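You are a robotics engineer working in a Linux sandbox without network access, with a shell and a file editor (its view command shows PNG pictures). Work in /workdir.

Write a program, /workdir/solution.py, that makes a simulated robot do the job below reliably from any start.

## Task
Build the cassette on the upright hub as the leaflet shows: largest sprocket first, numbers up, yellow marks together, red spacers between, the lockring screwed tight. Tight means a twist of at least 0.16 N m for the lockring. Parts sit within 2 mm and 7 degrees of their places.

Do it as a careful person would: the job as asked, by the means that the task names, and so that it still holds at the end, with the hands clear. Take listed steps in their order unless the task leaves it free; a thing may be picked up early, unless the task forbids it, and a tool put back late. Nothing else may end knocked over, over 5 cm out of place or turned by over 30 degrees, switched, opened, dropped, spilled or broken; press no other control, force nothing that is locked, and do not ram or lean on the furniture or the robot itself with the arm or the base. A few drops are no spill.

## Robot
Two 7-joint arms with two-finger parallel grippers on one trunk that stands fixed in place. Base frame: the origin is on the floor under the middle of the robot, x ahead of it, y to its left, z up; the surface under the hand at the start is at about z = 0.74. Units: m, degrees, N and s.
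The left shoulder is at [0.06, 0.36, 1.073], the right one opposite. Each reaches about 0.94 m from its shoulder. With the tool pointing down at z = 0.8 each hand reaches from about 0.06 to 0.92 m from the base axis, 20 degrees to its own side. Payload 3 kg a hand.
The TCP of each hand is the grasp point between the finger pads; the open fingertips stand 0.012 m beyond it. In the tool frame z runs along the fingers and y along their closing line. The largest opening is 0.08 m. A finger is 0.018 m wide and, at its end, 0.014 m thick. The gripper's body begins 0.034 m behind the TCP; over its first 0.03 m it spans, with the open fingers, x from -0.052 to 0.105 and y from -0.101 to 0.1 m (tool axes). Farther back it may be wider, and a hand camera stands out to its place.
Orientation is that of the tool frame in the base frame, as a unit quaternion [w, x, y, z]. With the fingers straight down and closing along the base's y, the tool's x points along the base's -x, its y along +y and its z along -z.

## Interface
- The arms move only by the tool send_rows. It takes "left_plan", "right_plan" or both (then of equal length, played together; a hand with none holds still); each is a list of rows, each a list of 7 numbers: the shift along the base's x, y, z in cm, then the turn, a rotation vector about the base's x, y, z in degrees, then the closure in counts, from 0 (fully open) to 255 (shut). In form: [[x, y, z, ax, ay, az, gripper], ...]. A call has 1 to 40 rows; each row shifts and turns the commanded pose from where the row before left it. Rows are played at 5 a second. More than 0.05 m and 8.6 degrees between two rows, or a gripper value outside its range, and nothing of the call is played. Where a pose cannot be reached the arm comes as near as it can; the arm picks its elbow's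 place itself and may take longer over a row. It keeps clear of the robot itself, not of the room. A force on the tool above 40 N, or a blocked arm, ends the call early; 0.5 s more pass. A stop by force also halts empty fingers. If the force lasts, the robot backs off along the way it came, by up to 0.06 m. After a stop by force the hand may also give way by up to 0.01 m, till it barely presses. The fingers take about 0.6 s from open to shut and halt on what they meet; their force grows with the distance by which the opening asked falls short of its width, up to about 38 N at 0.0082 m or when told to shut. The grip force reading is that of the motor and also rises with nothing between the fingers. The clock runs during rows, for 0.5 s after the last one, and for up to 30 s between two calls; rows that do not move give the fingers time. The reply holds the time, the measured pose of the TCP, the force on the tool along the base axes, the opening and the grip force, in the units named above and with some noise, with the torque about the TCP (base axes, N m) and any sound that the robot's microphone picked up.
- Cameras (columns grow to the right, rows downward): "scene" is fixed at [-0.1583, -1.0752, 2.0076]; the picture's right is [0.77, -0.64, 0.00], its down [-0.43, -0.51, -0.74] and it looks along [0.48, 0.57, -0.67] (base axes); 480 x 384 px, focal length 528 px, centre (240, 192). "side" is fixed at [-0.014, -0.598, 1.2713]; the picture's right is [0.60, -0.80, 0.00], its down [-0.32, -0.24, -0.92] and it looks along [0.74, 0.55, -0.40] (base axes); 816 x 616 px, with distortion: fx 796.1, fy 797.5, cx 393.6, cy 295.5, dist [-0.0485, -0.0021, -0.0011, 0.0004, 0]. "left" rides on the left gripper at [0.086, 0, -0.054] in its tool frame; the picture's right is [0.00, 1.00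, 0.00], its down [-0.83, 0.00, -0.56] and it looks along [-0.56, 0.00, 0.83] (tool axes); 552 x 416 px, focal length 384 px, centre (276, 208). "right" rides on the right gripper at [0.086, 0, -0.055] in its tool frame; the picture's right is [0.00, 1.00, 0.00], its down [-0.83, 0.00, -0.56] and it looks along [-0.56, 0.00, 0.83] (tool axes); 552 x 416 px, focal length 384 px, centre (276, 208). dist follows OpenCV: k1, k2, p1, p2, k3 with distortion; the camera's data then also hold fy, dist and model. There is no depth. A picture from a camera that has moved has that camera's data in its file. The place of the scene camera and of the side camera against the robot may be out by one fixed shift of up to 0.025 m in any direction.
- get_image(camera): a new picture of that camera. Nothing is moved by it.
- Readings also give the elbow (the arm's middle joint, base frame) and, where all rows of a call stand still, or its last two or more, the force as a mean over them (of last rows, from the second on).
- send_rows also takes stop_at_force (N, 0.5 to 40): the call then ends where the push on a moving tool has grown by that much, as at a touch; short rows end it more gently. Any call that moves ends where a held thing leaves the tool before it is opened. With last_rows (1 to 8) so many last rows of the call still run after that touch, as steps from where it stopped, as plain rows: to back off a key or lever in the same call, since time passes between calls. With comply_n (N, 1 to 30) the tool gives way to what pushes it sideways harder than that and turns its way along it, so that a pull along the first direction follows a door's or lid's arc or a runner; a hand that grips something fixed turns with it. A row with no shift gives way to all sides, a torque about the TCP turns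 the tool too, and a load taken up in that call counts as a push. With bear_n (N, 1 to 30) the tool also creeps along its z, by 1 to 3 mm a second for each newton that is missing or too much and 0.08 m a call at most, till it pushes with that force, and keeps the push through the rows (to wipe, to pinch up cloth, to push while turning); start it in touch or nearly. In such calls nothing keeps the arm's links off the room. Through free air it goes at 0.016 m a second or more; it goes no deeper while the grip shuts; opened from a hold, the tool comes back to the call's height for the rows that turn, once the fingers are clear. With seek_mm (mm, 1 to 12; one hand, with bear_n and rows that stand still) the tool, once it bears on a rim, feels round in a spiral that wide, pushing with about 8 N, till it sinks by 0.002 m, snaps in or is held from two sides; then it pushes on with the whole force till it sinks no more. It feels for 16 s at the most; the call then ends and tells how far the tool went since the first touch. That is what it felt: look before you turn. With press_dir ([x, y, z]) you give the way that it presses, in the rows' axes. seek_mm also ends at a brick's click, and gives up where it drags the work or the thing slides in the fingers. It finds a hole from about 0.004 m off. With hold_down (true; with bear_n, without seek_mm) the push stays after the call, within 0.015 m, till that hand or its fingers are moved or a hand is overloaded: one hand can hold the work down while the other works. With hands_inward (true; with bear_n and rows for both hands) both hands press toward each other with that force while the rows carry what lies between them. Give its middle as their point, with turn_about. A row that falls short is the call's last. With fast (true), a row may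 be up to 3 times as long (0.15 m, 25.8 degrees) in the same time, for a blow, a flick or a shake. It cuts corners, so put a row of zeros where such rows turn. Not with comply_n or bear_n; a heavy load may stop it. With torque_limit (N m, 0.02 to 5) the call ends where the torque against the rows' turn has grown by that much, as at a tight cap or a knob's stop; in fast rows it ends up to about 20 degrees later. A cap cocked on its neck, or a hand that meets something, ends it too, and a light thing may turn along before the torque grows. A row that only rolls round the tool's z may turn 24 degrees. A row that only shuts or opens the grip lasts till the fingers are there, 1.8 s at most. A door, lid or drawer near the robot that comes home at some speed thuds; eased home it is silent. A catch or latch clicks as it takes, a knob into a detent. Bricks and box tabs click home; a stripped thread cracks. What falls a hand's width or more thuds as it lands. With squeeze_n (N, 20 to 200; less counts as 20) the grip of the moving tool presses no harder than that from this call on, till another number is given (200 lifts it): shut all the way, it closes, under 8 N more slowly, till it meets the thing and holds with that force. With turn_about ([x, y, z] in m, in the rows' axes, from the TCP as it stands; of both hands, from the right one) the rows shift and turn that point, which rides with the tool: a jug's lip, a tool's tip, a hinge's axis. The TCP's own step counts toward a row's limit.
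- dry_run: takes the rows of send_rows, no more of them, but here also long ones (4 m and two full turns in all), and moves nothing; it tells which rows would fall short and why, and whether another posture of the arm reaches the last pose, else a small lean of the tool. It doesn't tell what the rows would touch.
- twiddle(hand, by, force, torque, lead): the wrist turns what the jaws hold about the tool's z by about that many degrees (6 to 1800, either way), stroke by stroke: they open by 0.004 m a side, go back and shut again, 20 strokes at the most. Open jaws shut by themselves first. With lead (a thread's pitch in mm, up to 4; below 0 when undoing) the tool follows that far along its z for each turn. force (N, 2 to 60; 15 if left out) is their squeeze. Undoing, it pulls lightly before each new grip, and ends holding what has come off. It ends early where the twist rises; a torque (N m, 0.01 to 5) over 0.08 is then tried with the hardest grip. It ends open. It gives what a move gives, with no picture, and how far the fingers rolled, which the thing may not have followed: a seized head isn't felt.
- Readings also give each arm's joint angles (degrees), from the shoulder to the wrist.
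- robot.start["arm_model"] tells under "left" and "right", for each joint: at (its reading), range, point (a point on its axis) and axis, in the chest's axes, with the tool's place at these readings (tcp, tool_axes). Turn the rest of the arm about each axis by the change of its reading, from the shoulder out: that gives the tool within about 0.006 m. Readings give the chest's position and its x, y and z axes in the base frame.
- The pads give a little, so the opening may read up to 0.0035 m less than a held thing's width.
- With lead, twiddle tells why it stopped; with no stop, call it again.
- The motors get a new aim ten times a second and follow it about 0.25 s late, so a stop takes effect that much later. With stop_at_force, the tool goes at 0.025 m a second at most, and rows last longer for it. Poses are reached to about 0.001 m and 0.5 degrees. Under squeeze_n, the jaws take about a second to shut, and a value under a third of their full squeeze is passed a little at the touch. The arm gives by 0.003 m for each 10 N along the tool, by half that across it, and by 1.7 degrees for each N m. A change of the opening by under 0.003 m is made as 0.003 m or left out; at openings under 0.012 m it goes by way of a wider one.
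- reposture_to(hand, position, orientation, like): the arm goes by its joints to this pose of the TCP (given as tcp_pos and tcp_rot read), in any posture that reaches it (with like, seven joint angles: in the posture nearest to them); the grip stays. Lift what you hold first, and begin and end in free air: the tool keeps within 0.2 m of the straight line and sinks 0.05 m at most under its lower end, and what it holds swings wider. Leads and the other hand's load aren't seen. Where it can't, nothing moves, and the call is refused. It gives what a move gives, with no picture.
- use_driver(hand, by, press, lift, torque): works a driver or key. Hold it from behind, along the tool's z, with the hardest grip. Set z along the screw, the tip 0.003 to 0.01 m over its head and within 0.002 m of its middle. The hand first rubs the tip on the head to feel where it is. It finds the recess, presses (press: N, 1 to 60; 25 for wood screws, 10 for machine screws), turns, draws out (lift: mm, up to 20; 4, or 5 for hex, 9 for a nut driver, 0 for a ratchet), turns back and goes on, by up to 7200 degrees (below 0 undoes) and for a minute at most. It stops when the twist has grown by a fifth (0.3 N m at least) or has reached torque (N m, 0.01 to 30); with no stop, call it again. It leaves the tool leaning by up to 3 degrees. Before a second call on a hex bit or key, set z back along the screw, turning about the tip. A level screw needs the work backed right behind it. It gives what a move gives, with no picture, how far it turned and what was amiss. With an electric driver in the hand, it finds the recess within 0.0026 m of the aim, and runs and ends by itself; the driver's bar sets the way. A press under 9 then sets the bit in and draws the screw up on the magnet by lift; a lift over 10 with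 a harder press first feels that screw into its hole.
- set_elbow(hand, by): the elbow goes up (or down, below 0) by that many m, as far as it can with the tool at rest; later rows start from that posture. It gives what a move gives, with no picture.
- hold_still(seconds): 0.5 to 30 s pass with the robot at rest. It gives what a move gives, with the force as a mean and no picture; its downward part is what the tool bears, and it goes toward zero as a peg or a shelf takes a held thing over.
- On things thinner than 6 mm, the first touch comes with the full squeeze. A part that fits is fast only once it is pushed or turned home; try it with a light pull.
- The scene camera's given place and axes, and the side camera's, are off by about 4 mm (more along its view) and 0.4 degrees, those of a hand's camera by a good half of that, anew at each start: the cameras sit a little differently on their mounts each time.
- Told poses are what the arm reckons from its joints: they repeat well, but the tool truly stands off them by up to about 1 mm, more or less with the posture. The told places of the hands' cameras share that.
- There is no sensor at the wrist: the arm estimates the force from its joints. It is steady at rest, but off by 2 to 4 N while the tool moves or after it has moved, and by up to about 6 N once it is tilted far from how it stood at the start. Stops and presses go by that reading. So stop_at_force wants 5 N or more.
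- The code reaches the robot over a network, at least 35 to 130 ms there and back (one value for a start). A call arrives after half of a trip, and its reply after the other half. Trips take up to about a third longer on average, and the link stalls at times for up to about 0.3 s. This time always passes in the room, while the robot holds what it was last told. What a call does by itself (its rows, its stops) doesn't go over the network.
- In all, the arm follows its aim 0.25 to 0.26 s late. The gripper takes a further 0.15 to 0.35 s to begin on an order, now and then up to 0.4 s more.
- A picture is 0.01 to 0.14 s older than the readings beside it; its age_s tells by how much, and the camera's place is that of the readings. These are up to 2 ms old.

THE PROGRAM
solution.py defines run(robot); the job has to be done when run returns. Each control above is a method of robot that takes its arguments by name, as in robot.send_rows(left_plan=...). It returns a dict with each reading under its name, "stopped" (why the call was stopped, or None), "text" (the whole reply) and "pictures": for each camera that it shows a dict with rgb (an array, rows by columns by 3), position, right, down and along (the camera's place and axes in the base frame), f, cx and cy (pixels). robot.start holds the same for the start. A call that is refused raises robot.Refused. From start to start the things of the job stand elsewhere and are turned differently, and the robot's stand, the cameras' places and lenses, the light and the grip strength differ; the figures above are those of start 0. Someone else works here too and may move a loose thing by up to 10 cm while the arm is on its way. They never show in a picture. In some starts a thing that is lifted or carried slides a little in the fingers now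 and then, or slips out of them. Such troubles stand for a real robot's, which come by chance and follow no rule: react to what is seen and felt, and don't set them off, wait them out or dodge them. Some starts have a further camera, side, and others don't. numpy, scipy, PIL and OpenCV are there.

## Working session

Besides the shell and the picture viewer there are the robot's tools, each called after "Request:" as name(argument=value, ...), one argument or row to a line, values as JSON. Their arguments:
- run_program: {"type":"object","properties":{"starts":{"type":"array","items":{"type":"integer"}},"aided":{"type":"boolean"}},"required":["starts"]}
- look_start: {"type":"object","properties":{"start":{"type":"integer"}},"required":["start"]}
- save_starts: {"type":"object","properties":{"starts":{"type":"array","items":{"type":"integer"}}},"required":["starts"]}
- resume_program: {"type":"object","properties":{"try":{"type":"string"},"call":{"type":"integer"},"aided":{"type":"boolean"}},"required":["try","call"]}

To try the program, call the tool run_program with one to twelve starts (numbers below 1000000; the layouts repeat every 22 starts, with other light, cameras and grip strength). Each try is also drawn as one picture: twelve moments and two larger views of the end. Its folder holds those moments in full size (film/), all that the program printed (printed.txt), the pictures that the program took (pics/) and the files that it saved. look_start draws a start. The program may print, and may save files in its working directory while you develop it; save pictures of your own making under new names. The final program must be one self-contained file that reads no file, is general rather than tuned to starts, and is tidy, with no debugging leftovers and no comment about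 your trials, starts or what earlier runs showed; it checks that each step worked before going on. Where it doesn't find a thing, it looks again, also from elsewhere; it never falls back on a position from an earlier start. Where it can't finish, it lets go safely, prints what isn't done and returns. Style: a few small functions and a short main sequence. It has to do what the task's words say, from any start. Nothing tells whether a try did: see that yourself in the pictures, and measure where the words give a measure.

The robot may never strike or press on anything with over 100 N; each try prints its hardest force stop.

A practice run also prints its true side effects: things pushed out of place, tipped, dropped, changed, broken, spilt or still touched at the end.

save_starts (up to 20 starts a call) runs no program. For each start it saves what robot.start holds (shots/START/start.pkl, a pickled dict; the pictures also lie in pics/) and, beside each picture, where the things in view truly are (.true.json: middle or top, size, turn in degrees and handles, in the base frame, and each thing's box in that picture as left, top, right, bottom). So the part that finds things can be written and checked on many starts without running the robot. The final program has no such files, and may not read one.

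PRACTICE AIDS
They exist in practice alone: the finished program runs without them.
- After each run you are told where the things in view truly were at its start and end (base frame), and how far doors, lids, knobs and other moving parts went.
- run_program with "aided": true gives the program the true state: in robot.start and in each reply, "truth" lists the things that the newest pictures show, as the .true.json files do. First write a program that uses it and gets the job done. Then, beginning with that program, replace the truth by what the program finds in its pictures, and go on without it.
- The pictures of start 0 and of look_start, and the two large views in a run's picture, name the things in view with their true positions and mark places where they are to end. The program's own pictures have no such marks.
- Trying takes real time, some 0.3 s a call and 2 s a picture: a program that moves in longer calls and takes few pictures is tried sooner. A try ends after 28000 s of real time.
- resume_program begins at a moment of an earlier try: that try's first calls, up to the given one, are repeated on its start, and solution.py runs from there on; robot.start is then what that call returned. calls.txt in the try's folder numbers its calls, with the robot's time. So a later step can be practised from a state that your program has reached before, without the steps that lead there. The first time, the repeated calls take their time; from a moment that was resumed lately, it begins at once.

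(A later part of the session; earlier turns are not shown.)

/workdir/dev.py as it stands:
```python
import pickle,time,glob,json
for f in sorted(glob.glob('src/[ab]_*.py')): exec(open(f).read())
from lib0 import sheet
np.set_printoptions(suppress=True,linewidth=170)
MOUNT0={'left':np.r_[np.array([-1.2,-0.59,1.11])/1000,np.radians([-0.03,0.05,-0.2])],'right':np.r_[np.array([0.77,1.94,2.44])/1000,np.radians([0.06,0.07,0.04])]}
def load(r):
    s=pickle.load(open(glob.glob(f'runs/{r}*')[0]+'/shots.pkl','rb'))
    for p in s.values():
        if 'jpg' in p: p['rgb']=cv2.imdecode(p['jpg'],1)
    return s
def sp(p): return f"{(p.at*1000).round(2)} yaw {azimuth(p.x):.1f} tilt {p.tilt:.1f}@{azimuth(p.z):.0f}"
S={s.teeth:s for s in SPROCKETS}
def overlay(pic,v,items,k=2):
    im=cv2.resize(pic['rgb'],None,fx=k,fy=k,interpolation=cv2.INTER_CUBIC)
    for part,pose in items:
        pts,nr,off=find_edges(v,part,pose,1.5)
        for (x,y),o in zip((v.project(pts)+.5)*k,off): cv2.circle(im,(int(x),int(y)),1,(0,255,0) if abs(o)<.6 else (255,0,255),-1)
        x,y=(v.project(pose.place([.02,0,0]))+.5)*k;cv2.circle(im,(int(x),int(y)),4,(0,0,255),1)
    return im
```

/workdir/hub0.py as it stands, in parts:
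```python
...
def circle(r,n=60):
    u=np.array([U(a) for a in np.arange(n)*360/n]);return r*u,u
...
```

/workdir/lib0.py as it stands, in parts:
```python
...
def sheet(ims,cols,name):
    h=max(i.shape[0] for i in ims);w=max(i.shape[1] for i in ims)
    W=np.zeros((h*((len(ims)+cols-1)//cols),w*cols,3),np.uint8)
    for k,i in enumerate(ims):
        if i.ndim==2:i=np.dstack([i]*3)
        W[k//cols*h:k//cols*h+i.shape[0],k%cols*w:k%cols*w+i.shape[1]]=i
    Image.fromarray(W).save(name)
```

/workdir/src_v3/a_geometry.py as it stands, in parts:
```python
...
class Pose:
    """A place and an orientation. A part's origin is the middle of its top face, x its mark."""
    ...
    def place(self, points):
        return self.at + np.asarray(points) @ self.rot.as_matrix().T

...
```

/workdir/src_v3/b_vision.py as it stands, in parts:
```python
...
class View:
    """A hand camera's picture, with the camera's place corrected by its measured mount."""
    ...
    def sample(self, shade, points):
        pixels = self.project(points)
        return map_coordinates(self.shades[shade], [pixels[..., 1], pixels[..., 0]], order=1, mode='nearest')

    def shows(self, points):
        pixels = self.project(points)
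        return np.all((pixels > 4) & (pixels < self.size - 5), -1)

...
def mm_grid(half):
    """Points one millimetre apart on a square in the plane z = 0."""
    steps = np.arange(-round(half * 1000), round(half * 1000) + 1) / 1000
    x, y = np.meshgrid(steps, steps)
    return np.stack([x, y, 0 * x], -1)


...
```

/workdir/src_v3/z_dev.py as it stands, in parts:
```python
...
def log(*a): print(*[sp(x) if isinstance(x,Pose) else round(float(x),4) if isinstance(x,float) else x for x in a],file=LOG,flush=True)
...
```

```bash
cd /workdir && grep -A22 "===== sprocket 24" runs/030_start16/log.txt | head -24 | cut -c1-230; echo; cat runs/029_start*/log.txt runs/030_start*/log.txt | awk '/=====/{p=$2 $3} /reached/{print p, $0}' | sed 's/[][]/ /g' | awk '{d=sqrt($3*$3+$4*$4); if (d>1.2) print $1,$3,$4,$5}' | tr '\n' ';'; cat runs/029_start*/log.txt runs/030_start*/log.txt | grep -c reached;  cat runs/029_start*/log.txt runs/030_start*/log.txt | grep SEEK | sed 's/.*stopped in row//' | sort | uniq -c
```

```text
===== sprocket 24 right
[61]inspect sprocket 24 [ 824.35 -228.29  775.35] yaw -179.7 tilt 0.2@175 1.0
[62]inspect sprocket 24 [ 831.83 -228.04  774.04] yaw -178.4 tilt 26.5@2 0.9966
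  width 0.0014
[63][64]  sight rel [ 0.15  1.06 12.74] yaw -0.6 tilt 0.3 120 0.8 axle [-0.08  0.21  0.01] moved [ 0.2  -1.28  0.83]
[65]  sight rel [-0.36 -0.43  0.91] yaw -0.0 tilt 0.3 64 0.84 axle [-0.09  0.22  0.01] moved [-0.59  0.07 -0.24]
   MISS right [1.13 0.4  4.54] 0.7788 [719.7 -15.2 899.1]
   right t=487.1 [718.3 -21.9 891.9] F[-1.1, 1.2, 7.2] w0.0021 SEEK [-0.0014, -0.0067, -0.0074] 
  reached [ 0.59  2.93 -6.56] release -0.012
   MISS right [-1.45 -0.15 -3.9 ] 1.3504 [657.1 -26.7 879.6]
[66]SEAT sprocket 24 [-0.79 -0.92 15.18] yaw -7.1 tilt 12.9 -158 0.26
   right t=516.7 [768.  -15.2 913.8] F[0.8, -0.5, 0.7] w0.0372   stopped in row 12 (right hand): FORCE
  pressed 27.4434
[67]SEAT sprocket 24 [-0.58 -0.93 13.57] yaw -7.6 tilt 9.5 -152 0.22
   right t=532.3 [768.  -15.2 914. ] F[0.1, -0.5, 1.2] w0.0372   stopped in row 12 (right hand): FORCE
  pressed 27.6434
[68]SEAT sprocket 24 [ 0.3  -3.07 15.99] yaw 4.7 tilt 13.3 -139 0.25
   right t=546.5 [768.1 -15.4 913.9] F[1.2, -0.4, 1.2] w0.0372   stopped in row 11 (right hand): FORCE
  pressed 27.5434
[69]SEAT sprocket 24 [ 0.94 -1.83 15.33] yaw 5.9 tilt 11.0 -143 0.26
   right t=560.3 [767.9 -15.6 913.7] F[0.6, -1.5, 1.9] w0.0371   stopped in row 12 (right hand): FORCE
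  pressed 27.3434
SETBACK sprocket 24 does not lie on its seat

sprocket12 1.46 -0.23 -2.9;sprocket24 1.99 1.54 -3.4;sprocket24 0.59 2.93 -6.56;sprocket16 -1.36 -0.41 -4.75;spacerleft 2.08 -0.47 -10.43;sprocket22 1.98 -1.25 -5.65;240
      1    left t=1084.8 [766.5 -15.5 908. ] F[-9.2, 6.7, 6.2] w0.0528 SEEK [0.0, -0.0003, -0.0021] 
      1    left t=293.3 [766.6 -13.5 900.4] F[-0.6, 1.2, 8.2] w0.0354 SEEK [-0.0025, -0.0001, -0.0091] 
      1    left t=578.8 [720.7 -11.7 889. ] F[-2.8, 2.3, 10.9] w0.002 SEEK [-0.0021, 0.0024, -0.0098] 
      1    right t=487.1 [718.3 -21.9 891.9] F[-1.1, 1.2, 7.2] w0.0021 SEEK [-0.0014, -0.0067, -0.0074] 
     17  5 (left hand): it sank and bears again, or is held from two sides
     17  5 (right hand): it sank and bears again, or is held from two sides
      1  5 (right hand): the force on the tool passed its limit at 41 N (the readings are from after the stop)
```

```bash
cd /workdir && cat > t11.py <<'EOF'
import re,glob,numpy as np,collections
np.set_printoptions(suppress=True,precision=2,linewidth=200)
rows=[]
for d in sorted(glob.glob('runs/029*')+glob.glob('runs/030*')):
    part=None;seek=False
    for l in open(d+'/log.txt'):
        v=lambda k:np.array(re.search(k+r' \[([^\]]*)\]',l)[1].split(),float)
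        if '=====' in l: part=l.split('=====')[1].split();n=0
        if 'sight rel' in l: s=v('rel');yaw=float(l.split('yaw')[1].split()[0]);seek=False
        if 'SEEK' in l: seek=True
        if 'reached' in l: n+=1;rows.append((d[5:],''.join(part[:-1]),part[-1],n,seek,s,yaw,v('reached')))
c=collections.defaultdict(lambda:[0,0,0])
for r in rows:
    if r[3]==1: c[r[1]][0]+=1;c[r[1]][1]+=r[4]
    else: c[r[1]][2]+=1
print(dict(c))
for r in rows:
    if r[1] in('sprocket28','sprocket26','sprocket24','sprocket22','sprocket20') and r[4]: print(r[0],r[1][-2:],r[2][0],r[3],r[5],r[6],r[7])
ok=np.array([r[5] for r in rows if r[1][-2:] in('28','26','24','22','20') and not r[4]]);print(ok.mean(0),ok.std(0),len(ok))
EOF
python t11.py
```

```text
{'sprocket28': [16, 5, 1], 'spacer': [107, 0, 10], 'sprocket26': [15, 2, 0], 'sprocket24': [15, 5, 1], 'sprocket22': [14, 2, 0], 'sprocket20': [13, 4, 0], 'sprocket18': [12, 2, 0], 'sprocket16': [12, 6, 0], 'sprocket14': [12, 5, 0], 'sprocket12': [12, 4, 0]}
029_start10 24 r 1 [ 0.19 -0.04  1.62] 0.0 [ -0.3    0.73 -19.13]
029_start11 24 r 1 [ 0.09 -0.09  0.82] -0.3 [ 1.99  1.54 -3.4 ]
029_start11 24 r 2 [-0.3   0.08  2.42] 0.3 [  0.17  -0.   -18.36]
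029_start6 28 l 1 [ 0.09 -0.67  0.84] -0.2 [  0.44   0.71 -38.78]
029_start6 20 r 1 [0.28 0.15 1.53] 0.0 [ 0.21 -0.15 -7.83]
029_start8 24 r 1 [-0.31 -0.3   0.72] 0.2 [  0.04  -0.27 -20.14]
029_start9 28 l 1 [-0.66  0.37  0.72] 0.1 [ -0.11   0.61 -37.74]
029_start9 20 r 1 [0.19 0.46 0.86] -0.1 [ 0.13 -0.31 -9.85]
030_start11 28 l 1 [0.5  0.01 0.91] 0.0 [ 0.56  0.38 -3.34]
030_start11 22 l 1 [ 0.18 -0.54  0.98] -0.2 [ -0.05   0.12 -15.7 ]
030_start13 26 r 1 [ 0.19 -0.02  1.7 ] -0.3 [  0.03  -0.21 -24.9 ]
030_start13 24 r 1 [ 0.33 -0.14  0.27] -0.3 [ 0.14 -0.73 -6.3 ]
030_start13 20 r 1 [ 0.24 -0.15  1.46] -0.2 [-0.23  0.2  -8.87]
030_start16 28 l 1 [ 0.19 -0.23  1.17] -0.1 [ -0.04   0.4  -38.09]
030_start16 24 r 1 [-0.36 -0.43  0.91] -0.0 [ 0.59  2.93 -6.56]
030_start17 28 l 1 [0.55 0.15 1.09] 0.1 [ -0.59  -0.25 -37.83]
030_start18 26 r 1 [ 0.22 -0.25  1.18] -0.0 [  0.17  -0.22 -25.85]
030_start20 22 l 1 [0.52 0.16 1.98] 0.4 [ 1.98 -1.25 -5.65]
030_start20 20 r 1 [-0.03  0.35  0.01] 0.2 [ -0.13   0.27 -10.36]
[-0.03  0.    1.01] [0.22 0.26 0.38] 56
```

```bash
cd /workdir && cat > t12.py <<'EOF'
from dev import *
ims=[]
for r in ['029_start6','029_start8','029_start9','029_start10','030_start11','030_start13','030_start14','030_start15','030_start16','030_start17','030_start18','030_start19']:
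    s=load(r);hub=[p['hub'] for p in s.values() if p['hub']][-1][0]
    points=Pose([0.66,0,.745]).place(mm_grid(.22))
    costs=[];fl=[]
    for k in (2,3,6,7):
        v=View(s[k],np.zeros(6));flat=cv2.GaussianBlur(v.sample('light',points),(0,0),1.5);fl.append(flat*v.shows(points))
        costs.append(cv2.GaussianBlur(np.where(v.shows(points),np.minimum(np.hypot(*np.gradient(flat)),3),3),(0,0),22))
    cost=np.min(costs,0)
    ok=(np.hypot(points[...,0]-.06,np.abs(points[...,1])+.36)<.78)&(points[...,0]>.59)&(np.linalg.norm((points-hub)[...,:2],axis=-1)>.115)
    i=np.unravel_index(np.where(ok,cost,99).argmin(),cost.shape);b=np.argmin([c[i] for c in costs])
    im=cv2.cvtColor(np.uint8(fl[b]),cv2.COLOR_GRAY2RGB);im[ok,2]+=30
    cv2.circle(im,i[::-1],39,(255,0,0),1);cv2.circle(im,i[::-1],20,(255,0,0),1);ims.append(np.ascontiguousarray(np.rot90(im[::-1,::-1].transpose(1,0,2),0)[60:380]));print(r,points[i].round(3),b)
sheet(ims,3,'v/a.png')
EOF
python t12.py
```

```text
029_start6 [ 0.62  -0.055  0.745] 2
029_start8 [ 0.598 -0.02   0.745] 0
029_start9 [0.609 0.055 0.745] 3
029_start10 [0.653 0.07  0.745] 0
030_start11 [ 0.603 -0.023  0.745] 2
030_start13 [0.605 0.049 0.745] 3
030_start14 [0.598 0.045 0.745] 3
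030_start15 [0.608 0.042 0.745] 3
030_start16 [0.611 0.068 0.745] 1
030_start17 [0.605 0.056 0.745] 3
030_start18 [ 0.61  -0.069  0.745] 1
030_start19 [0.668 0.05  0.745] 3
```

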